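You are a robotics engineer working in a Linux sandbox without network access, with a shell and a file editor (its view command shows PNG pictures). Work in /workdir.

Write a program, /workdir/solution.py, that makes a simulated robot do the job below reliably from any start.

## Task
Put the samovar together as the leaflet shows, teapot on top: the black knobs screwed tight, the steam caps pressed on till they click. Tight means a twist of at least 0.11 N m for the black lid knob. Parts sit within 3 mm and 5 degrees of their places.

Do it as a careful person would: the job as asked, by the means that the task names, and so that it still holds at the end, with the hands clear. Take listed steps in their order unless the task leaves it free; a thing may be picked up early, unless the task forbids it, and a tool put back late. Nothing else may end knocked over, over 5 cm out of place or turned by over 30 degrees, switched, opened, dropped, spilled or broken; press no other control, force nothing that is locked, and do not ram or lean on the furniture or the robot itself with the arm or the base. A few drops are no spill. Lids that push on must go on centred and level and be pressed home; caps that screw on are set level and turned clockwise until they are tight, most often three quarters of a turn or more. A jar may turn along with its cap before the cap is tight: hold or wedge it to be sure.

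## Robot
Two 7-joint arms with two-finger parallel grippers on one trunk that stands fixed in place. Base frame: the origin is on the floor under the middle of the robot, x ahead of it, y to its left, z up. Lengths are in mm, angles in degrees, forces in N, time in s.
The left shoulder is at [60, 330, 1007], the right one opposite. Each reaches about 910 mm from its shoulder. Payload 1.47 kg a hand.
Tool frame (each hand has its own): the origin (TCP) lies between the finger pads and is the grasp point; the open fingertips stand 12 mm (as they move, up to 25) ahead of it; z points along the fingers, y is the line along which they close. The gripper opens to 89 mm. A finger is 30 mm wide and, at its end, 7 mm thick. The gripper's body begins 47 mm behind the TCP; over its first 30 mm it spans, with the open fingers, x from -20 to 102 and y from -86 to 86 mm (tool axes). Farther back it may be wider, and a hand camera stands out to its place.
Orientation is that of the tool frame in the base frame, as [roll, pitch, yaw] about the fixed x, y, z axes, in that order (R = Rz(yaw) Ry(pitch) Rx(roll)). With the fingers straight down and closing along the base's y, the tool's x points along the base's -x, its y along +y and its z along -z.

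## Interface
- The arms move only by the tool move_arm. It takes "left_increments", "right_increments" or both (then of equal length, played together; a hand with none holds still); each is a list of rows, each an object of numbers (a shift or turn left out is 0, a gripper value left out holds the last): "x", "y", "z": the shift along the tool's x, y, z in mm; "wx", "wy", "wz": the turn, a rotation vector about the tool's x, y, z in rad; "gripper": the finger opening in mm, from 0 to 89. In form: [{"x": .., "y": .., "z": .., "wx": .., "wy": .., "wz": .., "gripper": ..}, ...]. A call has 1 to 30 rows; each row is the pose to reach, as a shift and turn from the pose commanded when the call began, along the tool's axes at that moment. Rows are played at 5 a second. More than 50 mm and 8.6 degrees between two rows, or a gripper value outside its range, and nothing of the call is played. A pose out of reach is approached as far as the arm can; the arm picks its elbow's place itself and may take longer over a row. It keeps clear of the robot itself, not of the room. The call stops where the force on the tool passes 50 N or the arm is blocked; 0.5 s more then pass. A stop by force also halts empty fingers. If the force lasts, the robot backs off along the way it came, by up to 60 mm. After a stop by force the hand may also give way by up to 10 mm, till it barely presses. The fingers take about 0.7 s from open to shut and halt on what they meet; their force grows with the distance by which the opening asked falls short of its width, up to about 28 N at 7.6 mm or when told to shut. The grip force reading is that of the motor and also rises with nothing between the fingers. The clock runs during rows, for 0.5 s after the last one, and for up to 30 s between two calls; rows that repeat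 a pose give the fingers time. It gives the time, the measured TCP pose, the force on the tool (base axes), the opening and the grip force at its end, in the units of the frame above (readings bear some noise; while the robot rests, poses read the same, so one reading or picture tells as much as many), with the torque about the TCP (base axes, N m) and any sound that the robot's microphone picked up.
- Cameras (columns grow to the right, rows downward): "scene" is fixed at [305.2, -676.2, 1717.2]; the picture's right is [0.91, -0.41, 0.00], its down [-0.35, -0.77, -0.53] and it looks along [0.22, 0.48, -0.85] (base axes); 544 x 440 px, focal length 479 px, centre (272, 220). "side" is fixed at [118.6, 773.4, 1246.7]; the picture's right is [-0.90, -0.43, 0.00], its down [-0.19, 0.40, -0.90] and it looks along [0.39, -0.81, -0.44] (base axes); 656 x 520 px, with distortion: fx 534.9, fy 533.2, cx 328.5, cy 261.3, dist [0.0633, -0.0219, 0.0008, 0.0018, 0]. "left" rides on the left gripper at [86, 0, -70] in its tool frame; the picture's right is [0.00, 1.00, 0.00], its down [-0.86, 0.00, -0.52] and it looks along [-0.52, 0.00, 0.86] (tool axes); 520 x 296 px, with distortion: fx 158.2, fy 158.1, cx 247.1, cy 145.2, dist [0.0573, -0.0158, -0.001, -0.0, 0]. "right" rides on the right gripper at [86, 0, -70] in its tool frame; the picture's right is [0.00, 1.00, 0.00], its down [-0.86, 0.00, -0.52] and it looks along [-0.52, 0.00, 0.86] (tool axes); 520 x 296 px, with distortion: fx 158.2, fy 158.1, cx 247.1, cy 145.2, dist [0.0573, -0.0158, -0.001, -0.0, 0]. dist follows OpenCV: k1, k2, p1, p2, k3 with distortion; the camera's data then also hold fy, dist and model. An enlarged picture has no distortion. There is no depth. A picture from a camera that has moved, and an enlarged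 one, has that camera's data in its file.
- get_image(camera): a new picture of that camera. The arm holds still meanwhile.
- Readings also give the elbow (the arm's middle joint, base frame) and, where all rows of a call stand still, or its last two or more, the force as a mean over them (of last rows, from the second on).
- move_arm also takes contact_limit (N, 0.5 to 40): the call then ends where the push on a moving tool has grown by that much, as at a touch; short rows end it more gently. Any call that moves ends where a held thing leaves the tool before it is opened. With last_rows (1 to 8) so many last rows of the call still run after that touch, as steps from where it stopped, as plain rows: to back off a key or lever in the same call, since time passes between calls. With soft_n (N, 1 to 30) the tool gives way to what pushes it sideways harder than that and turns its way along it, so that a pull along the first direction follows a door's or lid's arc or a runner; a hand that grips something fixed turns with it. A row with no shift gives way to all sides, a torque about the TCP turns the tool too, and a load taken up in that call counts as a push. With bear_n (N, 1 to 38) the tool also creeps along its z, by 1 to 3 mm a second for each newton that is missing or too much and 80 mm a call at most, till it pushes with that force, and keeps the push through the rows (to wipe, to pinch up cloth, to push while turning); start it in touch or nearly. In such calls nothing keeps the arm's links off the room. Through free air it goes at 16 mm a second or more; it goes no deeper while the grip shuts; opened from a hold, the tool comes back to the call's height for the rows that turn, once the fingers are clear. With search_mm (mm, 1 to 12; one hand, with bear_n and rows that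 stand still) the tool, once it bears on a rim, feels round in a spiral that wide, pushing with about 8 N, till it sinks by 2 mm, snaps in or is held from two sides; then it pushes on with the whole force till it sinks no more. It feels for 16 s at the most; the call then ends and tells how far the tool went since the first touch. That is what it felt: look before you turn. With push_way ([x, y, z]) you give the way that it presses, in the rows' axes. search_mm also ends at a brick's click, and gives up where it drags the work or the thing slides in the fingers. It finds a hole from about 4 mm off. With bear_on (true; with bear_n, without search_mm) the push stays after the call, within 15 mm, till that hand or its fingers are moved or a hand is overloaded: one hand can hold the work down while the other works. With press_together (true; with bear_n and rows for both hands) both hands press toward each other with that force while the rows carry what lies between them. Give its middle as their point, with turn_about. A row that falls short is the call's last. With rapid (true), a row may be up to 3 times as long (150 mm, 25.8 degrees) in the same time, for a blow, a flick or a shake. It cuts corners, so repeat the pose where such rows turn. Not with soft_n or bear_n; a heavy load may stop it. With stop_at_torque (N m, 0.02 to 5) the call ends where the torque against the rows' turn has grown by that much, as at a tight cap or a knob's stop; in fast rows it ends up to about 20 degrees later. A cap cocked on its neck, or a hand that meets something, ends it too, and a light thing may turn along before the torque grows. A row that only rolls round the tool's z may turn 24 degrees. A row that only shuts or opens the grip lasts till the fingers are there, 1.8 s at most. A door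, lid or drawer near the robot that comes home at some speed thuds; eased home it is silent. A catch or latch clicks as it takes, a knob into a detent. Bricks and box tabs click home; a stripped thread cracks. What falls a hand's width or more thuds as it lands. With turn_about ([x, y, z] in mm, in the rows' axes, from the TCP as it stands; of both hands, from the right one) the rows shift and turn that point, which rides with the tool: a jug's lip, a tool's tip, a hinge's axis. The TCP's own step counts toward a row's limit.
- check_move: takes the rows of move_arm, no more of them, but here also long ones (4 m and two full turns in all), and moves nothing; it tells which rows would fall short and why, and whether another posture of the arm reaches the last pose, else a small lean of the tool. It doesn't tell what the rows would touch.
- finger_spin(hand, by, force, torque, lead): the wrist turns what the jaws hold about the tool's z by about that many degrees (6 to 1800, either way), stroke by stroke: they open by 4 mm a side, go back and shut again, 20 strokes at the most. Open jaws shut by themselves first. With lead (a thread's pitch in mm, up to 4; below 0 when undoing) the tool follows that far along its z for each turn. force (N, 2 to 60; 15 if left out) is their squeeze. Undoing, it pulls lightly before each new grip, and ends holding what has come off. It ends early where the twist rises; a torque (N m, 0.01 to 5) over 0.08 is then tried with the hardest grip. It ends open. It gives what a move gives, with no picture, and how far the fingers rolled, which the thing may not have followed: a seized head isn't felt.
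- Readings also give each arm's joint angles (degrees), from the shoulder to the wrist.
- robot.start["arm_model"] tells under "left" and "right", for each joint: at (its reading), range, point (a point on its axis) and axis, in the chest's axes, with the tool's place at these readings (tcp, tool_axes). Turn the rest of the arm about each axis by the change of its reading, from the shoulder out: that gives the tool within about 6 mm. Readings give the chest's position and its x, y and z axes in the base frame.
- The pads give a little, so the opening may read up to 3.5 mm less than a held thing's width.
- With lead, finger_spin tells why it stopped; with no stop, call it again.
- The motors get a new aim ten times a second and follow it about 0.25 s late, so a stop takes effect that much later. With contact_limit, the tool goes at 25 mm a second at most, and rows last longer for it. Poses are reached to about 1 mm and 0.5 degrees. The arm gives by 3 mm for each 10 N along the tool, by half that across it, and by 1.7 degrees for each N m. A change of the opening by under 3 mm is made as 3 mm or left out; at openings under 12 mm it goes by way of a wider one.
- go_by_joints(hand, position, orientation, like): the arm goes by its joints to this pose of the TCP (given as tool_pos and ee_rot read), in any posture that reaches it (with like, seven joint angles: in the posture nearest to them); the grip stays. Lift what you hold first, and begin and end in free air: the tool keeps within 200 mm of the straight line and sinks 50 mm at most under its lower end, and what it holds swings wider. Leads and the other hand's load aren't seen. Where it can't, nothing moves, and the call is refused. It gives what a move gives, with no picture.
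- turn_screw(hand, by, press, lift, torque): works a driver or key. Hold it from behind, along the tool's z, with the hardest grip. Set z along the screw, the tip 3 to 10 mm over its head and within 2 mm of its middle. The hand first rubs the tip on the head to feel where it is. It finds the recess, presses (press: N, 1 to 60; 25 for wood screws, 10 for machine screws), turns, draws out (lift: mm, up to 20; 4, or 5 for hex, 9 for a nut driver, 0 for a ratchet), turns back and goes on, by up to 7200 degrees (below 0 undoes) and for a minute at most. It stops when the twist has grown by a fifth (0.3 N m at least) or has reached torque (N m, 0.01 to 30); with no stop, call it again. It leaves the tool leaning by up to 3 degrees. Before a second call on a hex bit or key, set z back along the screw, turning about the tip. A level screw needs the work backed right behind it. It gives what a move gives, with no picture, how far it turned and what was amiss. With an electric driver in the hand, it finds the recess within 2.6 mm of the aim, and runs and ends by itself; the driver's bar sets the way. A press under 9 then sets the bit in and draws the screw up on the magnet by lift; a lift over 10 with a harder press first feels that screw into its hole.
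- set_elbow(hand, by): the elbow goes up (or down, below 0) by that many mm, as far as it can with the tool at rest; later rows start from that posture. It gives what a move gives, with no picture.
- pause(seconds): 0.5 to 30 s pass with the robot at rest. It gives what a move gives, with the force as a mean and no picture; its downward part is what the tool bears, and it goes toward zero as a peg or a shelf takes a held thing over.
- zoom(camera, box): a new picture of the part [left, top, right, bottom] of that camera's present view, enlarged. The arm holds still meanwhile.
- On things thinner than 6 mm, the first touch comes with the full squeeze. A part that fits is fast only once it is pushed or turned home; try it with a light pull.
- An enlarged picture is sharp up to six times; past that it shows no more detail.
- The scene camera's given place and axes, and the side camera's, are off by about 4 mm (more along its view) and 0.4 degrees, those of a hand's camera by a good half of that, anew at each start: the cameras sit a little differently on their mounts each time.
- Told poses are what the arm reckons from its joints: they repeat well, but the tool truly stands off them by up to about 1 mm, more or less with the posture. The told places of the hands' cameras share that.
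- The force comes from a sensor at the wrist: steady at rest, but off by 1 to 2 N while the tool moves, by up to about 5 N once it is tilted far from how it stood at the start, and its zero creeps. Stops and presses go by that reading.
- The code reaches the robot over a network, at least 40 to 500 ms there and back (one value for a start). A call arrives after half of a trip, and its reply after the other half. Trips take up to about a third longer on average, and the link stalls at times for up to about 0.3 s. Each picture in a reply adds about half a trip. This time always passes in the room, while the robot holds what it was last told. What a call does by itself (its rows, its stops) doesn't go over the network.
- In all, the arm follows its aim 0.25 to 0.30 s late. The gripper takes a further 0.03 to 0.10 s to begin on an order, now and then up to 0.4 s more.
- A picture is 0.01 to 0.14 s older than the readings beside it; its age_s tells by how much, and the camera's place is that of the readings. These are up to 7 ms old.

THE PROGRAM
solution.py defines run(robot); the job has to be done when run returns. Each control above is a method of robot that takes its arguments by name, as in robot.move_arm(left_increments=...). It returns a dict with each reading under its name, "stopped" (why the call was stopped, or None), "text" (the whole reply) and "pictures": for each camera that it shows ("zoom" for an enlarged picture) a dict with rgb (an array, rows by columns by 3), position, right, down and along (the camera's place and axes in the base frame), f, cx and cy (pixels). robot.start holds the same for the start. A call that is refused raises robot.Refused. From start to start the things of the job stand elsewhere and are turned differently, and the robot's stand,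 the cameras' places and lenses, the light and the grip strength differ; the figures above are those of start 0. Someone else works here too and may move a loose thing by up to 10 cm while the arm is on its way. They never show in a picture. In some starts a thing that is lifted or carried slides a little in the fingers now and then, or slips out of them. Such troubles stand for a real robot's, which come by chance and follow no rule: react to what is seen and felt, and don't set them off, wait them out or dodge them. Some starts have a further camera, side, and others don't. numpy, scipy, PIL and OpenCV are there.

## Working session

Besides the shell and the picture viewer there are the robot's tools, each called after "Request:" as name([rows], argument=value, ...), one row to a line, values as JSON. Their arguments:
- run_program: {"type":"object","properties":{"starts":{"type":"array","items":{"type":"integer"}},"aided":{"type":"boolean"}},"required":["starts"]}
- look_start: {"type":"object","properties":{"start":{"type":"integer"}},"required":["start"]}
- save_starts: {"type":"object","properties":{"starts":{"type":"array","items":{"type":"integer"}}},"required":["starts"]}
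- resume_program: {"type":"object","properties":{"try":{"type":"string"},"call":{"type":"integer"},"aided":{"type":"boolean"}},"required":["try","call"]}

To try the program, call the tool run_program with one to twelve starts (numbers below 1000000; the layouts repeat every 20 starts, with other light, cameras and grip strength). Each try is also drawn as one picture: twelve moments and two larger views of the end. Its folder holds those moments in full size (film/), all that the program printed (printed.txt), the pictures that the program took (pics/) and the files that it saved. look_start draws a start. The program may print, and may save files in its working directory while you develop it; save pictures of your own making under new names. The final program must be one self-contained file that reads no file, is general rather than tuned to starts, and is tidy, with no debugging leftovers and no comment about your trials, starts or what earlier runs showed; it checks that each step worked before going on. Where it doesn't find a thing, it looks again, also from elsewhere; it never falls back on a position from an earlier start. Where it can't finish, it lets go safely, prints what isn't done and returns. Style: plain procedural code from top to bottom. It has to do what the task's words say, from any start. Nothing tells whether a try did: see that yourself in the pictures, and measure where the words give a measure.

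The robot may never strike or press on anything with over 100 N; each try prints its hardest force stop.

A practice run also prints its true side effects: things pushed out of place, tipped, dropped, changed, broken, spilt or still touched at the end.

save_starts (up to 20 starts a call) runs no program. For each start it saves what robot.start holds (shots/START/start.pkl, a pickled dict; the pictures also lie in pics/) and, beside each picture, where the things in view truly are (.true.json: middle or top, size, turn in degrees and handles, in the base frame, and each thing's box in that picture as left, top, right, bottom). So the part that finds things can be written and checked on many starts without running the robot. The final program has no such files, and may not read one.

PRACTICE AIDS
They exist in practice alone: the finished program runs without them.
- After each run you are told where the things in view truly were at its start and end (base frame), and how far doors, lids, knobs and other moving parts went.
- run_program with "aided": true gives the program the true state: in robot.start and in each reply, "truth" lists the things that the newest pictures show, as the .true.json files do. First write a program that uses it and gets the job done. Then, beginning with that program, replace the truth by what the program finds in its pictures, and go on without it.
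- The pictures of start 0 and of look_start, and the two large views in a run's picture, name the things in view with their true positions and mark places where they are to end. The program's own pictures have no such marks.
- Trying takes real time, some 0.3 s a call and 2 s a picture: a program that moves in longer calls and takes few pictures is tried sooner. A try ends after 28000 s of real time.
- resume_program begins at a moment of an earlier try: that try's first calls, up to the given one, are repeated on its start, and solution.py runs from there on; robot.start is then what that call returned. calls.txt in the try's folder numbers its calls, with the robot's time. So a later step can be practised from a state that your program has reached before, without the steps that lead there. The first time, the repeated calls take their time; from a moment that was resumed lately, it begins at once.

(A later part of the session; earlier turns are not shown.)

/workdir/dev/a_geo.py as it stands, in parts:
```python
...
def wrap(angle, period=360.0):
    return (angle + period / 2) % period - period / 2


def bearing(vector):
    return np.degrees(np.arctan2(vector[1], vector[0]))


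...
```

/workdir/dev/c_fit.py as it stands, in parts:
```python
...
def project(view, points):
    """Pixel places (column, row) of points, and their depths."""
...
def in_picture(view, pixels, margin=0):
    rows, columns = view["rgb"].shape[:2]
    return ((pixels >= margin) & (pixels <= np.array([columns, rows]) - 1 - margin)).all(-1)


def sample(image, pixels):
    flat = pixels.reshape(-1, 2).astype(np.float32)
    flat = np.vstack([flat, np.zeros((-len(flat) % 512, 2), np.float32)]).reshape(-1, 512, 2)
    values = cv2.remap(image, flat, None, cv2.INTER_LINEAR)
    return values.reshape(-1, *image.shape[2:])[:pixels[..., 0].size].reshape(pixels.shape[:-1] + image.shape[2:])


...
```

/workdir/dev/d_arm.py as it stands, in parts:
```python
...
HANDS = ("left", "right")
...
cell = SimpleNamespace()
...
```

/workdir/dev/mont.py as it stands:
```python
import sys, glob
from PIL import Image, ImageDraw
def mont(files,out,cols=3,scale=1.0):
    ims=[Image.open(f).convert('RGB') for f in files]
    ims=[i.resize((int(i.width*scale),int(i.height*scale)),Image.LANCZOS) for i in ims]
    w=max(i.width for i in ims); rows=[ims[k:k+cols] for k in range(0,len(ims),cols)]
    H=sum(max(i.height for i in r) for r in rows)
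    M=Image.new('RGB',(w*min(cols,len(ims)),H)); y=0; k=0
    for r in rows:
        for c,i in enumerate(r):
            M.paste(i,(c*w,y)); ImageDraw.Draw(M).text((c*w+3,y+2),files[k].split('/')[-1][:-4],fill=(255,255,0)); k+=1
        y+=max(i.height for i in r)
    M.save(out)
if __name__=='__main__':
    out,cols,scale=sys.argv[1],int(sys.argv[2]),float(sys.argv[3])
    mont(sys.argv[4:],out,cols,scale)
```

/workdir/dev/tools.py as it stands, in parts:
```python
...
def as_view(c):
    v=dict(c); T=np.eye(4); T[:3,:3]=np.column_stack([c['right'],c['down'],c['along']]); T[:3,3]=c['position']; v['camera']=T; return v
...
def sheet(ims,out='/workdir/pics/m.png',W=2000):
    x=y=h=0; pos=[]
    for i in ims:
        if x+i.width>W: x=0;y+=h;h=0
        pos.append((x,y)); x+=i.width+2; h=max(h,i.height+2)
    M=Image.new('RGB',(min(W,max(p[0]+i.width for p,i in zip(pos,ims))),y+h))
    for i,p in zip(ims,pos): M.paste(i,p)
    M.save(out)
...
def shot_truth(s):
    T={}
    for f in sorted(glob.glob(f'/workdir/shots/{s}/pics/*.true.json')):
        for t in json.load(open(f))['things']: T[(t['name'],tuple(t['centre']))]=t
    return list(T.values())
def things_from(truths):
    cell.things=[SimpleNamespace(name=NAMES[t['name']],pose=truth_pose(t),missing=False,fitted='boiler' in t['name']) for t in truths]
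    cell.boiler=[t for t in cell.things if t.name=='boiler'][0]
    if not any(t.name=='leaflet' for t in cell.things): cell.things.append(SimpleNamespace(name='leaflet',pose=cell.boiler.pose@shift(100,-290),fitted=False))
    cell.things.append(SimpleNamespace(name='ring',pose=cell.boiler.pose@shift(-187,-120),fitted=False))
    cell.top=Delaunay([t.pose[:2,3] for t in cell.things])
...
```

```bash
cd /workdir; cat dev/hooks.py dev/tools.py test/m5.py build.sh show.sh dev/load.py test/plan.py
```

```text
# ---- development hooks
import os
DEV=SimpleNamespace(n=0,calls=0,views=[],truth=[],label='')
STD={'stopped','text','pictures','truth','time_s','chest position','chest axes'}
class Proxy:
    def __init__(s,r): s.r=r; s.start=r.start; s.Refused=r.Refused
    def __getattr__(s,name):
        f=getattr(s.r,name)
        def g(**kw):
            r=f(**kw); DEV.calls+=1; DEV.last=r
            if r.get('truth') is not None and name in('zoom','get_image'): DEV.truth=r['truth']
            if 'left_tool_pos' in r:
                h='left' if 'left_increments' in kw or kw.get('hand')=='left' else 'right' if 'right_increments' in kw or kw.get('hand')=='right' else (cell.working.hand if cell.working else 'left')
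                rows=kw.get(h+'_increments',[]); opt={k:v for k,v in kw.items() if 'incr' not in k}
                extra={k:v for k,v in r.items() if k not in STD and not k.startswith(('left_','right_','left j','right j','stopped in'))}
                if set(opt)-{'stop_at_torque'} or r['stopped'] or extra or (rows and 'x' not in rows[0] and sys._getframe(2).f_code.co_name!='screw_tight'):
                    print(f"    #{DEV.calls} t{r['time_s']:.0f} {name} {h} n{len(rows)} {opt} p{r[h+'_tool_pos']} F{r.get(h+'_mean force',r[h+'_contact_force'])} T{r[h+'_torque']} o{r[h+'_opening']} g{r[h+'_grip_force']}",(r['stopped'] or '').split('; the commanded')[0].replace('the force on the tool changed by as much as was asked','touch')[:200],extra or '')
            return r
        return g
_fit=fit
def fit(view,solids,pose,freedom,screens=(),search=0.0,about=None):
    p,share=_fit(view,solids,pose,freedom,screens,search,about)
    who=sys._getframe(1).f_code.co_name
    if who not in('fit_mount','<listcomp>') and not getattr(DEV,'quiet',0):
        DEV.n+=1; d=difference(pose,p)
        print(f"  fit{DEV.n} #{DEV.calls} {who} {DEV.label} share {share:.2f} d{d} -> {desc(p)}")
        overlay(view,[(solids,p,screens)],1,f"{DEV.n} {who} {DEV.label} {share:.2f}").save(f'fit{DEV.n:03d}.jpg',quality=88)
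        DEV.views.append((DEV.n,who,DEV.label,{k:v for k,v in view.items() if k not in('slopes','edge maps')},pose,p,cell.working.pose if cell.working else None))
    return p,share
def save_state(tag):
    st={k:v for k,v in vars(cell).items() if k!='robot'}
    pickle.dump((st,DEV.calls),open(f'state_{tag}.pkl','wb')); print(f'  == state {tag} at call {DEV.calls}')
def load_state(robot,path):
    st,DEV.calls=pickle.load(open(path,'rb')); vars(cell).update(st); cell.robot=robot; cell.heard=''; note(robot.start)
def show_truth(*names):
    for t in DEV.truth:
        if NAMES[t['name']] in names: print('     truth',NAMES[t['name']],t['centre'],'yaw',t['yaw'],'tilt',t['tilt'],t['foot_top_z'])
def all_truth(robot):
    return list(robot.start['truth'])

_fm=fit_mount
def fit_mount(views,boiler,screens=()):
    m,p,s=_fm(views,boiler,screens); print('  fit_mount',len(views),'views share %.2f'%s,difference(np.eye(4),m),desc(p))
    DEV.views.append((0,'mount','',[{k:v for k,v in view.items() if k not in('slopes','edge maps')} for view in views],m,p,None))
    return m,p,s
def truth_refind(thing):
    cell.robot.get_image(camera=cell.working.hand)
    c=[truth_pose(t) for t in DEV.truth if NAMES[t['name']]==thing.name]
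    thing.pose=min(c,key=lambda p:length(p[:3,3]-thing.pose[:3,3])); print('  refound',desc(thing.pose))
import pickle, glob, json, time, sys
from PIL import Image, ImageDraw
np.set_printoptions(precision=2, suppress=True, linewidth=170)
def as_view(c):
    v=dict(c); T=np.eye(4); T[:3,:3]=np.column_stack([c['right'],c['down'],c['along']]); T[:3,3]=c['position']; v['camera']=T; return v
def overlay(view,items,scale=2,label='',gamma=.7):
    im=(255*(view['rgb']/255.)**gamma).astype(np.uint8)
    I=Image.fromarray(im).resize((int(im.shape[1]*scale),int(im.shape[0]*scale)),Image.BICUBIC); D=ImageDraw.Draw(I)
    for it in items:
        solids,pose=it[:2]; scr=it[2] if len(it)>2 else ()
        pts,px,n=edges_in_view(view,solids,pose,scr)
        if not len(pts): continue
        o,w=match_edges(view,px,n,2.5)
        for p,oo,ww in zip((px+.5)*scale,o,w):
            D.ellipse([p[0]-.8,p[1]-.8,p[0]+.8,p[1]+.8],fill=(0,255,0) if abs(oo)<1.3 and ww>.5 else (255,0,0))
    D.text((3,2),label,fill=(255,255,0))
    return I
def sheet(ims,out='/workdir/pics/m.png',W=2000):
    x=y=h=0; pos=[]
    for i in ims:
        if x+i.width>W: x=0;y+=h;h=0
        pos.append((x,y)); x+=i.width+2; h=max(h,i.height+2)
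    M=Image.new('RGB',(min(W,max(p[0]+i.width for p,i in zip(pos,ims))),y+h))
    for i,p in zip(ims,pos): M.paste(i,p)
    M.save(out)
NAMES={'ash pan':'pan','samovar tap plug':'plug','copper fire tube':'tube','charcoal basket':'basket','brass samovar lid':'lid','brass teapot crown':'crown','green teapot':'teapot','tea strainer':'strainer','green teapot lid':'teapot lid','black lid knob':'knob','copper steam cap':'cap','brass samovar boiler':'boiler','samovar leaflet':'leaflet'}
def rzmap(views,poses,solids,rr,zz,ppm=8,screens=()):
    """edge response of circles (r, z), over the views"""
    r=np.arange(rr[0],rr[1],1/ppm*2); z=np.arange(zz[1],zz[0],-1/ppm*2)
    R,Z=np.meshgrid(r,z); tot=np.zeros(R.shape); cnt=np.zeros(R.shape)
    for v,T in zip(views,poses):
        for a in np.linspace(0,2*np.pi,40,endpoint=False):
            P=np.stack([R*np.cos(a),R*np.sin(a),Z],-1); px=project(v,place(T,P))[0]
            w=project(v,place(T,P+[-np.sin(a)*.2,np.cos(a)*.2,0]))[0]-px; n=w[...,::-1]*[1,-1]/np.linalg.norm(w,axis=-1,keepdims=True)
            s=edge_strength(v,px,n); ok=in_picture(v,px,2)
            tot+=ok*s/(s+12); cnt+=ok
    M=tot/np.maximum(cnt,cnt.max()*.5)
    pk=(M==ndimage.maximum_filter(M,7))&(M>M.max()*.45)
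    peaks=sorted([(round(M[i,j],2),round(R[i,j],2),round(Z[i,j],2)) for i,j in zip(*np.nonzero(pk))],reverse=True)[:12]
    im=cv2.applyColorMap((255*M/M.max()).astype(np.uint8),cv2.COLORMAP_INFERNO)[...,::-1]
    I=Image.fromarray(cv2.resize(im,None,fx=2,fy=2)); D=ImageDraw.Draw(I,'RGBA')
    for a in range(int(rr[0])//10*10,int(rr[1]),10): x=(a-rr[0])*ppm; D.line([x,0,x,I.height],fill=(255,255,255,40)); D.text((x+1,I.height-12),str(a))
    for a in range(int(zz[0])//10*10,int(zz[1]),10): y=(zz[1]-a)*ppm; D.line([0,y,I.width,y],fill=(255,255,255,40)); D.text((1,y),str(a))
    for s in solids:
        if s['depth'] is None and np.allclose(s['at'][:2,3],0) and s['at'][2,2]>.99:
            D.polygon([((a-rr[0])*ppm+1,(zz[1]-b)*ppm+1) for a,b in s['outline']],outline=(0,255,255,160))
    return I,[tuple(map(float,p)) for p in peaks]
YAW0={'lid':270,'teapot':180,'boiler':90}
def truth_pose(t):
    k=NAMES[t['name']]; yaw=t['yaw']+YAW0.get(k,0)
    if k=='boiler': return shift(t['centre'][0],t['centre'][1],t['foot_top_z'][0])@turn(z=yaw)@shift(36.7)
    if k=='leaflet': return shift(t['centre'][0]-96.5,t['centre'][1],t['foot_top_z'][0])
    return shift(t['centre'][0],t['centre'][1],t['foot_top_z'][0])@turn(z=yaw)
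def shot_truth(s):
    T={}
    for f in sorted(glob.glob(f'/workdir/shots/{s}/pics/*.true.json')):
        for t in json.load(open(f))['things']: T[(t['name'],tuple(t['centre']))]=t
    return list(T.values())
def things_from(truths):
    cell.things=[SimpleNamespace(name=NAMES[t['name']],pose=truth_pose(t),missing=False,fitted='boiler' in t['name']) for t in truths]
    cell.boiler=[t for t in cell.things if t.name=='boiler'][0]
    if not any(t.name=='leaflet' for t in cell.things): cell.things.append(SimpleNamespace(name='leaflet',pose=cell.boiler.pose@shift(100,-290),fitted=False))
    cell.things.append(SimpleNamespace(name='ring',pose=cell.boiler.pose@shift(-187,-120),fitted=False))
    cell.top=Delaunay([t.pose[:2,3] for t in cell.things])
def desc(T): return '[%.1f %.1f %.1f | az %.1f lean %.1f]'%(*T[:3,3],bearing(T[:3,0]),min(lean(T),180-lean(T)))
import traceback
FROM=None
def run(robot):
    robot=Proxy(robot); t0=time.time()
    try:
        if FROM: load_state(robot,FROM[0]); first=FROM[1]
        else:
            first=0; set_up(robot); things_from(all_truth(robot)); print([t.name for t in cell.things])
            cell.working=cell.arms['left']
            for h in ('right','left'):
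                m=cell.arms[h].mount; calibrate(cell.arms[h]); print('calibrated',h,difference(m,cell.arms[h].mount),desc(cell.boiler.pose))
            save_state('cal')
        for i,task in list(enumerate(LEAFLET))[first:]:
            try:
                for attempt in range(8):
                    c=[t for t in cell.things if t.name==task.name and not t.fitted]
                    if not c:
                        for h in HANDS:
                            robot.get_image(camera=h); c+=[SimpleNamespace(name=task.name,pose=truth_pose(t),fitted=False,missing=False) for t in DEV.truth if NAMES[t['name']]==task.name and t['foot_top_z'][0]<745]
                        if not c: raise Trouble('unseen')
                        cell.things.append(c[0])
                    thing=c[0]; goal=goal_of(task); move=next_move(thing,goal); DEV.label=move.thing.name; arm=move.arm
                    print('STEP',i,move.thing.name,arm.hand,desc(move.start@move.grip.pose),desc(move.end@move.grip.pose),'real %.0f'%(time.time()-t0))
                    try:
                        pick_up(move)
                        if move.goal is goal: mount_part(move); show_truth(task.name,'lid'); break
                        set_down(arm,move.end)
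                    except Trouble as e:
                        print('TROUBLE',e); save_state(f'{i}t{attempt}')
                        robot.pause(seconds=1); v=robot.get_image(camera=arm.hand); show_truth(move.thing.name)
                        if 'where it was' in str(e) and not arm.load: truth_refind(move.thing); continue
                        robot.get_image(camera='scene'); show_truth(move.thing.name)
                        if arm.load and arm.opening>5: raise
                        arm.load=None; glide(arm,raised(arm.aim,40),opening=60); truth_refind(move.thing)
                        if abs(move.thing.pose[2,3]-740)>2 or [t for t in DEV.truth if NAMES[t['name']]==move.thing.name and t['tilt']>5]: raise
            except Trouble as e:
                print('SKIP',task.name,e)
                if cell.working.load or task.name not in('pan','plug','knob','cap'): raise
            save_state(i)
        park(cell.working); print('ALL DONE real %.0f'%(time.time()-t0))
    except Exception: traceback.print_exc(file=sys.stdout)
    pickle.dump(DEV.views,open('views.pkl','wb'))
#!/bin/bash
# build.sh [dev main]: with a dev main, the hooks are added
cd /workdir
if [ -n "$1" ]; then cat dev/[a-y]_*.py dev/tools.py dev/hooks.py "$1" > solution.py; else cat dev/[a-z]_*.py > solution.py; fi
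python -m py_compile solution.py && wc -l solution.py
#!/bin/bash
# show.sh run [from-pattern [to-pattern]]
f=$(ls -d /workdir/runs/$1*)/printed.txt
sed -n "/${2:-.}/,/${3:-NEVERMATCH}/p" $f | grep -v "move_arm.* {} p" | cut -c1-${W:-200}
import glob as _g
for _f in sorted(_g.glob('/workdir/dev/[a-y]_*.py'))+['/workdir/dev/tools.py']:
    exec(compile(open(_f).read(),_f,'exec'),globals())
import os
exec(open('dev/load.py').read())
for s in map(int,sys.argv[1:]):
    set_up(SimpleNamespace(start=pickle.load(open(f'shots/{s}/start.pkl','rb'))))
    things_from(shot_truth(s)); out=[]; t0=time.time()
    for task in LEAFLET[:int(os.environ.get("N",13))]:
        c=[t for t in cell.things if t.name==task.name and not t.fitted]
        goal=goal_of(task)
        if c:
            th=c[0]
            for k in range(6):
                try: p=next_move(th,goal)
                except Trouble: out.append(task.name+':NONE'); break
                out.append(f"{p.thing.name}:{p.arm.hand[0]}{np.degrees(np.arcsin(p.grip.pose[2,0])):.0f}"+('' if p.goal is goal else '->%d,%d'%tuple(p.end[:2,3]-cell.boiler.pose[:2,3])))
                p.thing.pose=p.end
                if p.goal is goal: break
        else: th=SimpleNamespace(name=task.name); cell.things.append(th); out.append(task.name+':unseen')
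        th.pose=goal.pose; th.fitted=True
    print(s,cell.boiler.pose[:2,3],' '.join(out),'%.0fs'%(time.time()-t0),flush=True)
```

View /workdir/start0/pics/000_scene.png

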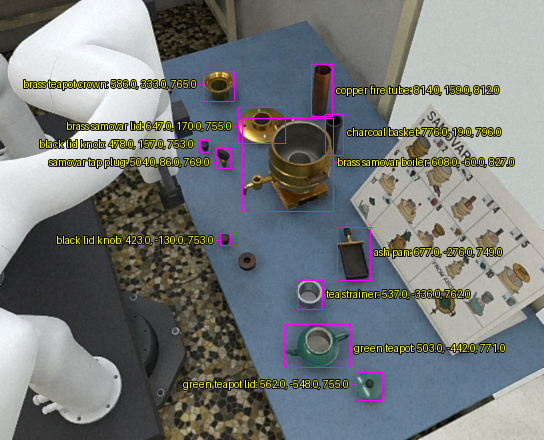

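```bash
cd /workdir; ls shots/0/pics; python dev/mont.py pics/m.png 4 1 $(for s in 0 1 2 3 4 5 6 7; do echo shots/$s/pics/000_left.png shots/$s/pics/000_right.png; done); python - <<'E'
import pickle,numpy as np
s=pickle.load(open('shots/0/start.pkl','rb'))
print(s.keys()); print(s['arm_model'])
E
```

```text
000_left.json
000_left.png
000_left.true.json
000_right.json
000_right.png
000_right.true.json
000_scene.json
000_scene.png
000_scene.true.json
000_side.json
000_side.png
000_side.true.json
dict_keys(['stopped', 'text', 'time_s', 'left_tool_pos', 'left_ee_rot', 'left_contact_force', 'left_torque', 'left_opening', 'left_grip_force', 'left_joint angles', 'left_elbow', 'right_tool_pos', 'right_ee_rot', 'right_contact_force', 'right_torque', 'right_opening', 'right_grip_force', 'right_joint angles', 'right_elbow', 'chest position', 'chest axes', 'pictures', 'arm_model'])
{'left': {'at': [40.45, -20.19, -5.67, 116.18, -2.01, 83.97, -144.62], 'range': [[-175.0, 175.0], [-116.0, 118.0], [-175.0, 175.0], [-3.0, 181.0], [-175.0, 175.0], [-95.0, 178.0], [-175.0, 175.0]], 'point': [[60.0, 330.0, 0.0], [60.0, 330.0, 0.0], [-16.9, 395.6, 275.0], [23.7, 367.7, 293.0], [309.8, 168.2, 333.8], [309.8, 168.2, 333.8], [371.8, 124.3, 236.7]], 'axis': [[0.0, 0.0, -1.0], [0.6488, 0.7609, 0.0], [0.2626, -0.2239, -0.9386], [0.5751, 0.8174, -0.0341], [-0.8112, 0.5752, 0.1059], [0.5785, 0.8157, 0.0008], [0.0002, -0.0011, 1.0]], 'slides': [False, False, False, False, False, False, False], 'tcp': [371.7, 124.5, 86.9], 'tool_axes': [[-1.0, -0.0006, 0.0002], [-0.0006, 1.0, 0.0011], [-0.0002, 0.0011, -1.0]]}, 'right': {'at': [65.09, -38.5, -24.95, 117.08, -15.39, 98.38, -137.22], 'range': [[-175.0, 175.0], [-116.0, 118.0], [-175.0, 175.0], [-3.0, 181.0], [-175.0, 175.0], [-95.0, 178.0], [-175.0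, 175.0]], 'point': [[60.0, -330.0, 0.0], [60.0, -330.0, 0.0], [-16.8, -495.4, 229.3], [19.0, -471.0, 258.9], [273.6, -263.4, 382.9], [273.6, -263.4, 382.9], [329.4, -211.7, 286.0]], 'axis': [[0.0, 0.0, 1.0], [-0.907, 0.4212, 0.0], [-0.2622, -0.5646, 0.7826], [-0.6833, 0.6813, 0.2626], [0.7261, 0.6718, 0.1462], [-0.6792, 0.734, 0.0001], [0.0004, 0.0004, -1.0]], 'slides': [False, False, False, False, False, False, False], 'tcp': [329.5, -211.7, 136.2], 'tool_axes': [[-1.0, 0.0001, -0.0004], [0.0001, 1.0, 0.0004], [0.0004, 0.0004, -1.0]]}}
```

View /workdir/pics/m.png

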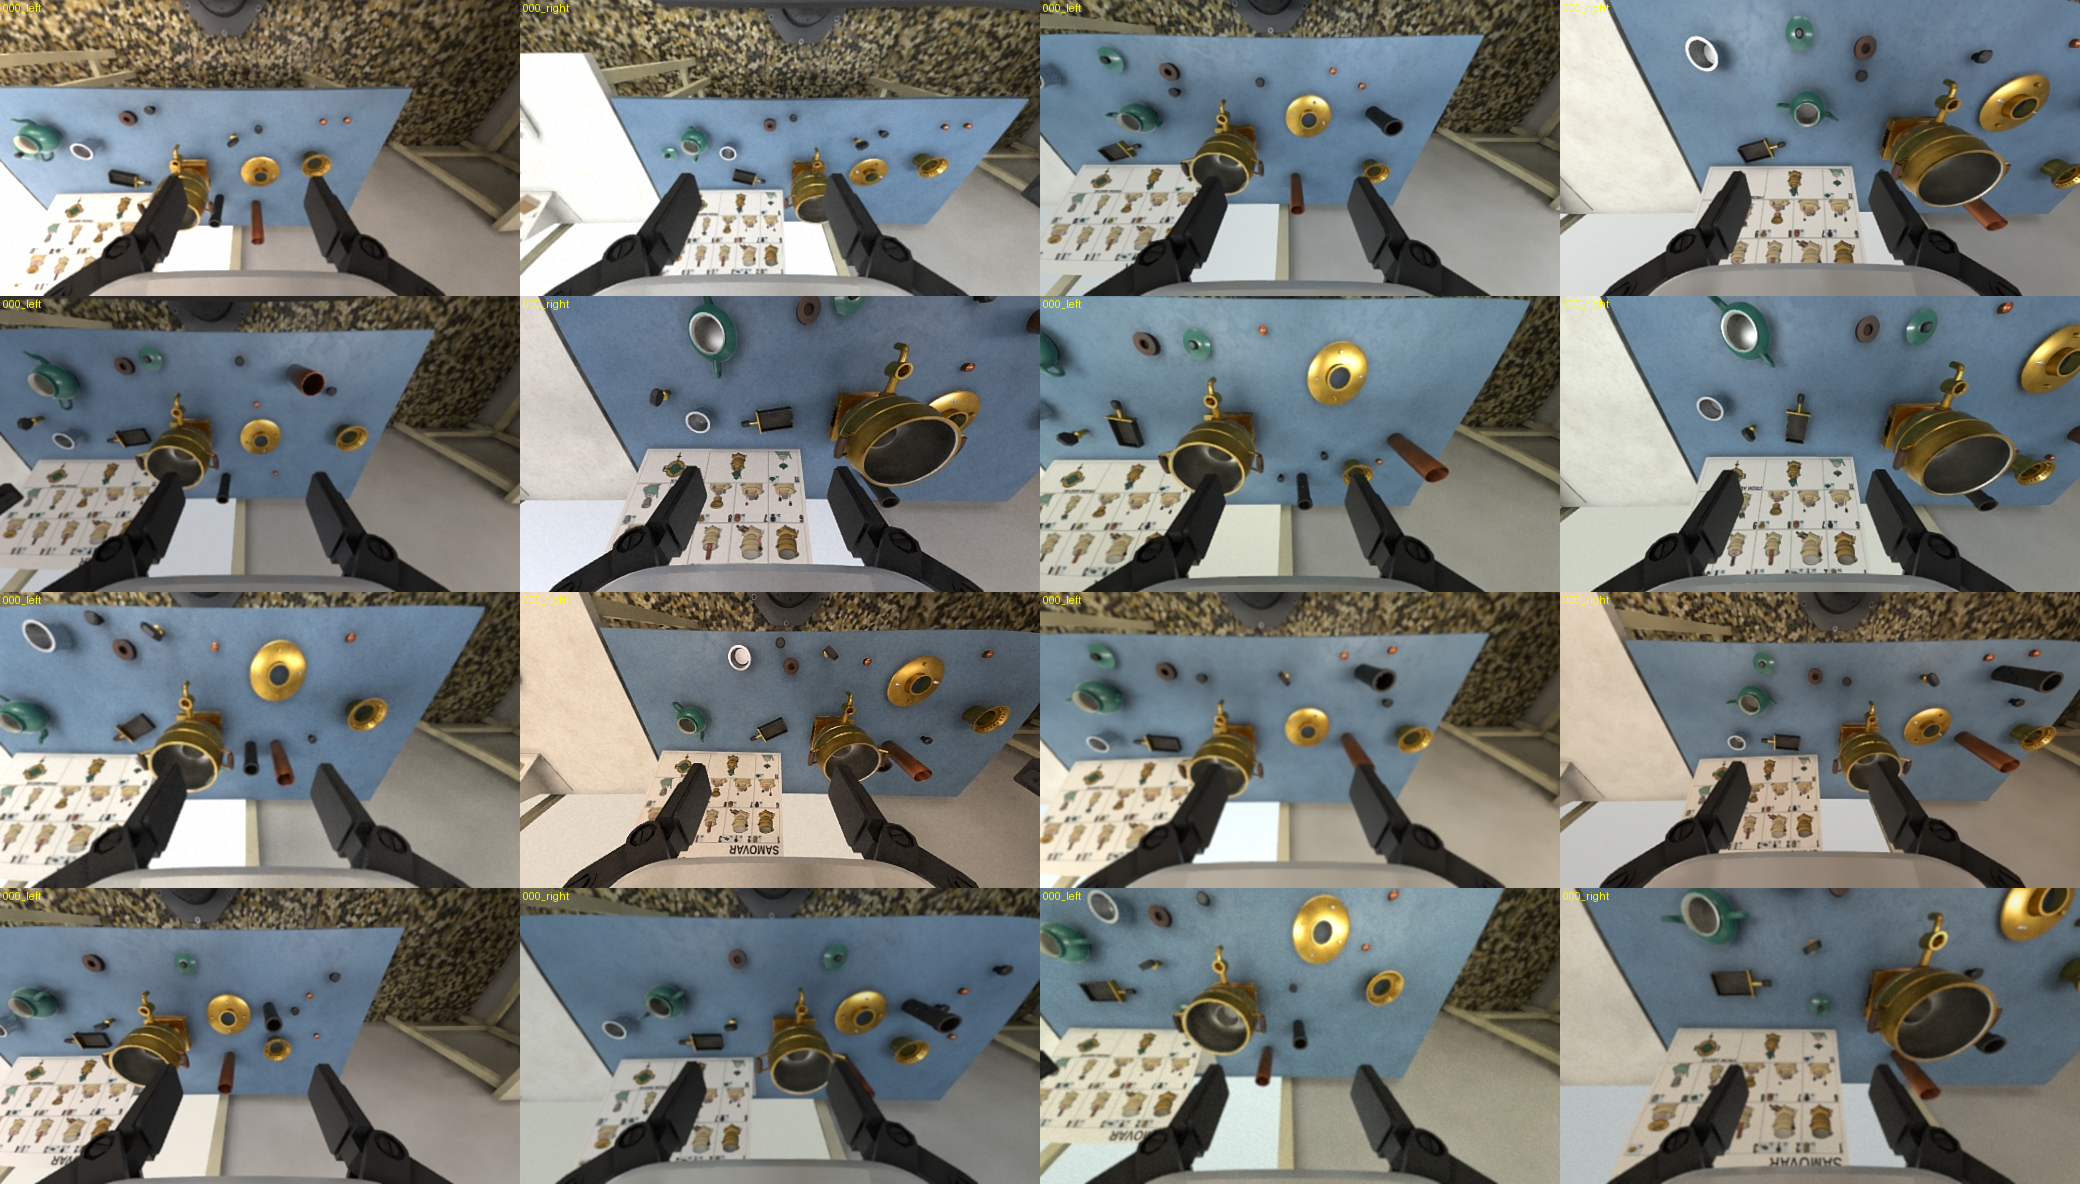

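```bash
cd /workdir; ls runs/016_start8 | head -50 | tr '\n' ' '; echo; head -c 1500 runs/016_start8/calls.txt; echo; ls runs/016_start8/pics | head; cat runs/016_start8/pics/$(ls runs/016_start8/pics | grep json | sed -n 10p) | head -c 800; echo; grep -h "out of reach" runs/016_start[13]/printed.txt | cut -c1-900
```

```text
calls.txt film film.png fit001.jpg fit002.jpg fit003.jpg fit004.jpg fit005.jpg fit006.jpg fit007.jpg fit008.jpg fit009.jpg fit010.jpg fit011.jpg fit012.jpg fit013.jpg fit014.jpg fit015.jpg fit016.jpg fit017.jpg fit018.jpg fit019.jpg fit020.jpg fit021.jpg fit022.jpg fit023.jpg fit024.jpg fit025.jpg fit026.jpg fit027.jpg fit028.jpg fit029.jpg fit030.jpg fit031.jpg fit032.jpg fit033.jpg fit034.jpg fit035.jpg fit036.jpg fit037.jpg fit038.jpg fit039.jpg fit040.jpg fit041.jpg fit042.jpg fit043.jpg fit044.jpg fit045.jpg fit046.jpg fit047.jpg 
1 4.8 s move_arm
2 9.7 s move_arm
3 11.8 s move_arm
4 16.7 s move_arm
5 21.6 s move_arm
6 23.0 s move_arm
7 23.3 s zoom
8 26.7 s move_arm
9 27.0 s zoom
10 30.0 s move_arm
11 30.3 s zoom
12 33.5 s move_arm
13 33.7 s zoom
14 36.8 s move_arm
15 37.1 s zoom
16 40.0 s move_arm
17 40.2 s zoom
18 43.2 s move_arm
19 43.5 s zoom
20 52.5 s move_arm
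21 57.4 s move_arm
22 59.3 s move_arm
23 64.2 s move_arm
24 69.2 s move_arm
25 71.3 s move_arm
26 71.6 s zoom
27 75.0 s move_arm
28 75.3 s zoom
29 78.3 s move_arm
30 78.7 s zoom
31 81.9 s move_arm
32 82.2 s zoom
33 85.2 s move_arm
34 85.5 s zoom
35 88.3 s move_arm
36 88.7 s zoom
37 91.7 s move_arm
38 92.0 s zoom
39 101.9 s move_arm
40 104.4 s move_arm
41 104.7 s zoom
42 106.5 s move_arm
43 108.6 s move_arm
44 110.4 s move_arm
45 111.6 s move_arm
46 111.9 s zoom
47 117.4 s move_arm
48 120.5 s move_arm
49 120.8 s zoom
50 122.2 s zoom
51 124.0 s move_arm
52 126.3 s move_arm
53 127.6 s move_arm
54 129.0 s move_arm
55 129.3 s zoom
56 141.4 s move_arm
57 146.2 s move_arm
58 148.5 s move_arm
59 152.8 s move_arm
60 153.1 s zoom
61 154.9 s move_arm
62 156.7 s move_arm
63 158.8 s move_arm
64 160.0 s move_arm
65 160.3 s zoom
66 165.9 s move_arm
67 166.9 s move_arm
68 167.2 s zoom
69 168.8 s move_arm
70 170.4 s move_arm
71 171.6 s move_arm
72 173.1 s move_arm
73 179.1 s move_arm
74 183.9 s move_arm
75 185.8 s move_arm
76 186.0 s zoom
77 187.9 s move_arm
78 189.8 s move_arm
79 191.3 s move_arm
80 192.6 s move_arm
81 192.8 s zoom
82 195.2 s move_arm
83 19
000_left.json
000_left.png
000_right.json
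000_right.png
000_scene.json
000_scene.png
000_side.json
000_side.png
010_zoom.json
010_zoom.png
{"position": [445.2, 117.0, 1068.0], "right": [0.7823, 0.6228, -0.003], "down": [0.3468, -0.4315, 0.8328], "along": [0.5174, -0.6526, -0.5537], "f": 330.9, "cx": 283.4, "cy": 293.0, "age_s": 0.112}
    #4 t14 move_arm right n20 {} p[455.2, -281.7, 1042.6] F[-0.4, 0.1, -0.2] T[-0.02, -0.03, 0.0] o88.7 g0.1  {'right hand out of reach, approached as far as the arm can': 'row 9 (row 9: joint 7 at its end (1 is at the shoulder); short by 5.0 mm and 8.0 degrees)'}
    #98 t205 move_arm left n7 {} p[498.5, -50.0, 1120.3] F[0.0, 0.0, -1.5] T[-0.01, 0.0, 0.0] o44.2 g28.3  {'left hand out of reach, approached as far as the arm can': 'row 4 (row 4: joint 1 at its end (1 is at the shoulder); short by 10.0 mm and 0.0 degrees)'}
```

```bash
cd /workdir; python - <<'E'
import pickle,numpy as np
for i in range(20):
    s=pickle.load(open(f'shots/{i}/start.pkl','rb'))
    print(i,s['left_tool_pos'],s['left_joint angles'],s['right_tool_pos'],s['right_joint angles'],s['chest position'],list(s['pictures']))
E
```

```text
0 [371.7, 124.6, 1094.0] [40.5, -20.2, -5.7, 116.2, -2.0, 84.0, -144.6] [329.6, -211.4, 1143.2] [65.1, -38.5, -25.0, 117.1, -15.4, 98.4, -137.2] [-0.2, 0.1, 1007.0] ['scene', 'right', 'left', 'side']
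1 [380.1, 94.3, 1123.9] [38.5, -14.7, -1.8, 106.5, -0.5, 88.2, -143.2] [434.4, -310.1, 1046.0] [-64.1, -37.1, 50.5, 122.6, 28.0, 84.1, 156.7] [0.0, 0.0, 1007.2] ['scene', 'right', 'left', 'side']
2 [333.4, 205.1, 1129.3] [53.9, -35.3, -18.9, 119.5, -10.8, 94.3, -142.5] [429.9, -171.2, 1043.0] [82.4, -24.7, -49.1, 119.1, -18.8, 78.4, -140.1] [-0.0, -0.1, 1007.0] ['scene', 'right', 'left', 'side']
3 [383.1, 81.6, 1066.8] [37.7, -13.9, -0.1, 115.1, 0.0, 78.8, -142.4] [402.9, -314.4, 1047.6] [61.3, -40.1, -42.8, 127.5, -26.0, 84.9, -151.5] [-0.0, -0.1, 1007.0] ['scene', 'right', 'left', 'side']
4 [409.7, 215.3, 1083.8] [84.7, -37.3, -47.2, 117.5, -26.4, 89.8, -135.9] [375.9, -109.3, 1135.1] [47.2, -16.8, -9.9, 106.3, -2.9, 90.3, -142.3] [-0.1, -0.1, 1006.8] ['scene', 'right', 'left', 'side']
5 [363.3, 144.8, 1101.7] [60.9, -25.8, -22.4, 117.4, -9.6, 86.7, -138.9] [353.1, -169.8, 1127.3] [64.7, -30.3, -25.0, 115.4, -12.4, 92.4, -137.8] [0.1, -0.1, 1007.0] ['scene', 'right', 'left', 'side']
6 [369.5, 278.5, 1121.8] [64.8, -41.1, -34.3, 118.4, -21.9, 96.9, -145.1] [390.2, -34.1, 1081.1] [36.0, -7.0, 5.4, 105.8, 0.7, 81.1, -138.8] [0.1, -0.0, 1006.9] ['scene', 'right', 'left', 'side']
7 [367.6, 135.0, 1130.2] [53.9, -21.9, -16.5, 110.7, -6.0, 90.2, -141.5] [414.6, -206.0, 1053.0] [79.9, -32.9, -46.7, 121.8, -23.5, 82.7, -138.6] [-0.0, -0.1, 1007.0] ['scene', 'right', 'left', 'side']
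8 [376.8, 107.1, 1082.0] [51.4, -18.2, -13.5, 115.9, -4.2, 81.8, -140.8] [389.7, -249.0, 1108.0] [76.3, -40.2, -40.9, 117.4, -25.1, 94.7, -139.4] [0.1, -0.1, 1006.8] ['scene', 'right', 'left', 'side']
9 [358.6, 157.3, 1092.6] [61.5, -28.6, -23.4, 120.7, -11.0, 86.0, -138.5] [412.9, -208.4, 1082.0] [79.4, -32.3, -45.0, 117.3, -22.1, 87.1, -139.4] [-0.1, 0.1, 1006.8] ['scene', 'right', 'left', 'side']
10 [387.0, 59.0, 1076.4] [34.5, -10.5, 4.6, 110.2, 0.9, 80.3, -141.1] [416.2, -334.5, 1047.4] [-65.3, -40.4, 47.1, 125.2, 28.4, 85.5, 151.5] [0.0, 0.0, 1006.8] ['scene', 'right', 'left', 'side']
11 [372.3, 122.8, 1105.8] [40.4, -19.5, -5.3, 113.6, -2.0, 85.9, -144.8] [393.6, -243.4, 1047.2] [75.0, -40.9, -43.8, 127.3, -27.1, 85.3, -138.6] [-0.1, 0.1, 1007.0] ['scene', 'right', 'left', 'side']
12 [421.8, 189.4, 1076.2] [58.2, -21.1, -30.3, 116.9, -10.6, 81.5, -149.0] [375.7, -109.5, 1142.2] [47.4, -16.5, -10.0, 104.7, -2.8, 91.6, -142.2] [0.0, 0.1, 1006.9] ['scene', 'right', 'left', 'side']
13 [433.1, 162.8, 1045.9] [82.5, -22.5, -49.2, 117.6, -17.2, 78.1, -140.7] [409.5, -216.3, 1074.5] [78.5, -34.2, -44.7, 119.4, -23.3, 86.7, -139.2] [0.0, 0.0, 1006.9] ['scene', 'right', 'left', 'side']
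14 [402.0, 230.1, 1092.1] [84.0, -40.2, -45.8, 117.6, -27.8, 92.7, -135.3] [368.0, -133.6, 1129.6] [58.1, -22.1, -19.6, 110.5, -7.3, 90.4, -140.2] [-0.0, 0.0, 1007.1] ['scene', 'right', 'left', 'side']
15 [404.6, 224.2, 1058.7] [82.9, -40.1, -47.4, 122.9, -28.3, 86.9, -135.3] [376.6, -107.5, 1141.5] [47.4, -16.2, -10.0, 104.6, -2.8, 91.3, -142.2] [-0.1, 0.0, 1006.9] ['scene', 'right', 'left', 'side']
16 [384.5, 76.6, 1107.0] [46.6, -12.6, -7.4, 107.2, -1.6, 85.2, -140.5] [409.6, -213.8, 1039.6] [79.1, -35.0, -46.8, 124.9, -25.0, 81.6, -138.1] [-0.1, 0.1, 1006.9] ['scene', 'right', 'left', 'side']
17 [420.3, 193.4, 1085.0] [57.5, -21.2, -29.8, 115.5, -10.4, 83.2, -149.3] [431.7, -166.7, 1060.2] [83.5, -23.9, -49.1, 115.8, -18.1, 80.8, -140.1] [-0.2, -0.1, 1007.1] ['scene', 'right', 'left', 'side']
18 [440.5, 304.6, 1036.4] [59.8, -29.1, -45.3, 123.8, -20.6, 78.3, -157.2] [386.5, -63.4, 1068.3] [36.3, -11.2, 2.6, 112.2, 0.5, 79.0, -141.3] [0.1, -0.1, 1007.1] ['scene', 'right', 'left', 'side']
19 [362.7, 148.4, 1134.8] [60.2, -24.8, -21.5, 111.3, -8.9, 91.9, -139.7] [350.3, -175.0, 1128.7] [64.3, -31.3, -24.8, 115.8, -12.6, 93.0, -137.9] [-0.0, -0.0, 1007.0] ['scene', 'right', 'left', 'side']
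```

```bash
cd /workdir; python dev/mont.py pics/m.png 3 1 shots/0/pics/000_side.png shots/3/pics/000_side.png shots/6/pics/000_side.png shots/3/pics/000_scene.png shots/6/pics/000_scene.png shots/19/pics/000_scene.png; python - <<'E'
from PIL import Image
import glob,json
for f in sorted(glob.glob('runs/016_start8/pics/*zoom.png'))[:14]: print(Image.open(f).size,json.load(open(f[:-3]+'json'))['f'],end='; ')
E
```

```text
(520, 295) 391.8; (520, 295) 312.8; (520, 295) 407.6; (520, 295) 362.8; (520, 295) 368.3; (520, 295) 330.9; (520, 295) 288.8; (520, 295) 333.2; (520, 295) 362.3; (520, 295) 324.8; (520, 295) 368.3; (520, 295) 440.7; (520, 295) 393.0; (520, 295) 301.2; 
```

View /workdir/pics/m.png

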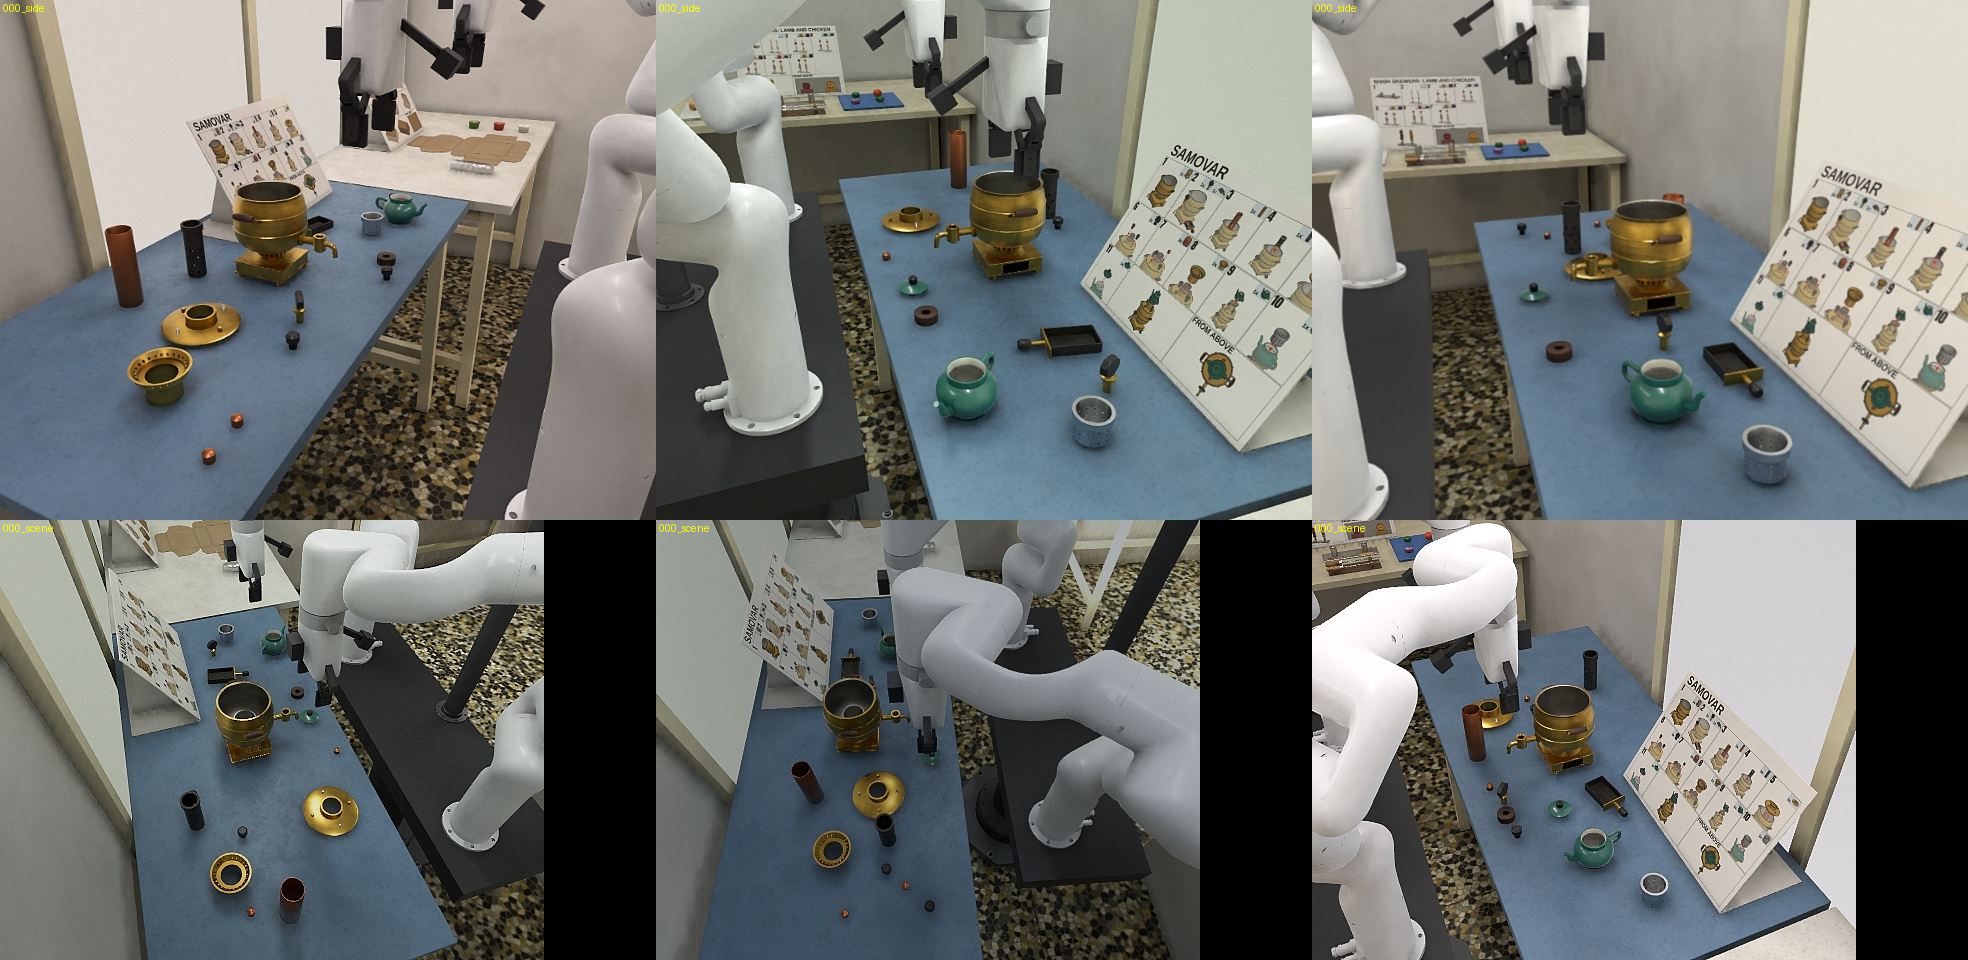

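```bash
cd /workdir; cat > test/table.py <<'E'
exec(open('dev/load.py').read())
ims=[]
for s in range(20):
    st=pickle.load(open(f'shots/{s}/start.pkl','rb')); things_from(shot_truth(s))
    X,Y=np.meshgrid(np.arange(0,1100,4.),np.arange(-900,900,4.),indexing='ij'); P=np.stack([X,Y,X*0+740],-1)
    m=np.zeros(X.shape,bool); cols=[]
    for h in HANDS:
        v=as_view(st['pictures'][h]); px,d=project(v,P); c=sample(v['rgb'],px).astype(float)+1
        ok=in_picture(v,px)&(d>50); L=np.log(c); u=L[...,2]-L[...,0]; w=L[...,1]-(L[...,0]+L[...,2])/2
        b=ok&(u>.25)&(c.max(-1)>50); u0,w0=np.median(u[b]),np.median(w[b]); cols.append((np.median(c[b],0),round(u0,2),round(w0,2)))
        m|=ok&(abs(u-u0)<.2)&(abs(w-w0)<.06)&(c.max(-1)>50)
        if s<4: ims.append(Image.fromarray(c.clip(0,255).astype(np.uint8)))
    m=ndimage.binary_opening(m,iterations=3); l,n=ndimage.label(m); m=l==np.bincount(l[m]).argmax()
    if s<4: ims.append(Image.fromarray(m.astype(np.uint8)*255).convert('RGB'))
    r=cv2.minAreaRect(P[m][:,:2].astype(np.float32)); c=cv2.boxPoints(r)
    b=cell.boiler.pose
    print(s,b[:2,3],'%.1f'%bearing(b[:3,0]),'table',(c.min(0)-b[:2,3]).round(),(c.max(0)-b[:2,3]).round(),'%.1f'%wrap(r[2],90),cols)
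sheet(ims,W=1400)
E
python test/table.py
```

```text
0 [644.7 -60. ] 0.0 table [-283. -608.] [333. 610.] -0.5 [(array([119., 140., 161.]), np.float64(0.29), np.float64(0.01)), (array([118., 146., 174.]), np.float64(0.38), np.float64(0.02))]
1 [544.7 -60. ] 0.0 table [-269. -600.] [323. 608.] 0.0 [(array([ 99., 127., 150.]), np.float64(0.4), np.float64(0.04)), (array([ 97., 118., 140.]), np.float64(0.36), np.float64(0.02))]
2 [494.7  40. ] 0.0 table [-271. -608.] [321. 604.] 0.0 [(array([ 88., 107., 128.]), np.float64(0.36), np.float64(0.01)), (array([ 89., 107., 127.]), np.float64(0.35), np.float64(0.0))]
3 [494.7 -60. ] 0.0 table [-267. -612.] [325. 596.] 0.0 [(array([102., 128., 144.]), np.float64(0.34), np.float64(0.05)), (array([ 91., 113., 133.]), np.float64(0.37), np.float64(0.03))]
4 [544.7  90. ] 0.0 table [-273. -610.] [323. 602.] 0.0 [(array([103., 126., 149.]), np.float64(0.35), np.float64(0.02)), (array([ 78.,  91., 101.]), np.float64(0.26), np.float64(0.02))]
5 [544.7 -10. ] 0.0 table [-273. -594.] [315. 602.] 0.0 [(array([109., 131., 145.]), np.float64(0.28), np.float64(0.04)), (array([51., 80., 69.]), np.float64(0.3), np.float64(0.32))]
6 [544.7  40. ] 0.0 table [-273. -608.] [327. 604.] 0.0 [(array([ 99., 120., 142.]), np.float64(0.33), np.float64(0.01)), (array([ 81., 102., 122.]), np.float64(0.39), np.float64(0.03))]
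7 [444.7 -10. ] 0.0 table [-251. -608.] [328. 608.] -0.4 [(array([103., 128., 140.]), np.float64(0.3), np.float64(0.06)), (array([ 85., 101., 113.]), np.float64(0.28), np.float64(0.03))]
8 [544.7 -10. ] 0.0 table [-269. -606.] [331. 606.] 0.0 [(array([134., 163., 187.]), np.float64(0.33), np.float64(0.02)), (array([115., 141., 162.]), np.float64(0.34), np.float64(0.03))]
9 [ 594.7 -110. ] 0.0 table [-275. -602.] [317. 606.] 0.0 [(array([118., 149., 171.]), np.float64(0.37), np.float64(0.05)), (array([109., 132., 153.]), np.float64(0.34), np.float64(0.03))]
10 [494.7 -60. ] 0.0 table [-267. -596.] [329. 612.] 0.0 [(array([113., 145., 172.]), np.float64(0.4), np.float64(0.04)), (array([ 85., 108., 131.]), np.float64(0.42), np.float64(0.03))]
11 [444.7 -60. ] 0.0 table [-237. -608.] [323. 604.] 0.0 [(array([114., 136., 150.]), np.float64(0.27), np.float64(0.04)), (array([108., 136., 157.]), np.float64(0.37), np.float64(0.04))]
12 [444.7 -10. ] 0.0 table [-249. -598.] [319. 598.] 0.0 [(array([ 94., 114., 133.]), np.float64(0.32), np.float64(0.02)), (array([ 94., 112., 131.]), np.float64(0.33), np.float64(0.01))]
13 [594.7  40. ] 0.0 table [-267. -600.] [325. 600.] 0.0 [(array([103., 126., 140.]), np.float64(0.31), np.float64(0.05)), (array([ 89., 106., 119.]), np.float64(0.29), np.float64(0.03))]
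14 [594.7 -60. ] 0.0 table [-279. -608.] [321. 608.] 0.0 [(array([110., 132., 148.]), np.float64(0.29), np.float64(0.03)), (array([112., 134., 150.]), np.float64(0.29), np.float64(0.03))]
15 [494.7 -60. ] 0.0 table [-273. -599.] [332. 616.] -0.5 [(array([127., 156., 184.]), np.float64(0.36), np.float64(0.02)), (array([125., 147., 169.]), np.float64(0.29), np.float64(0.01))]
16 [594.7 -60. ] 0.0 table [-275. -612.] [325. 604.] 0.0 [(array([100., 131., 155.]), np.float64(0.44), np.float64(0.05)), (array([101., 132., 153.]), np.float64(0.41), np.float64(0.06))]
17 [444.7  40. ] 0.0 table [-190. -603.] [341. 609.] 0.6 [(array([ 92., 109., 121.]), np.float64(0.27), np.float64(0.03)), (array([108., 126., 142.]), np.float64(0.27), np.float64(0.02))]
18 [544.7  90. ] 0.0 table [-273. -610.] [323. 602.] 0.0 [(array([120., 145., 174.]), np.float64(0.36), np.float64(0.0)), (array([ 81., 110., 141.]), np.float64(0.55), np.float64(0.04))]
19 [544.7  40. ] 0.0 table [-273. -601.] [331. 614.] 0.2 [(array([124., 149., 170.]), np.float64(0.31), np.float64(0.03)), (array([ 95., 116., 135.]), np.float64(0.34), np.float64(0.03))]
```

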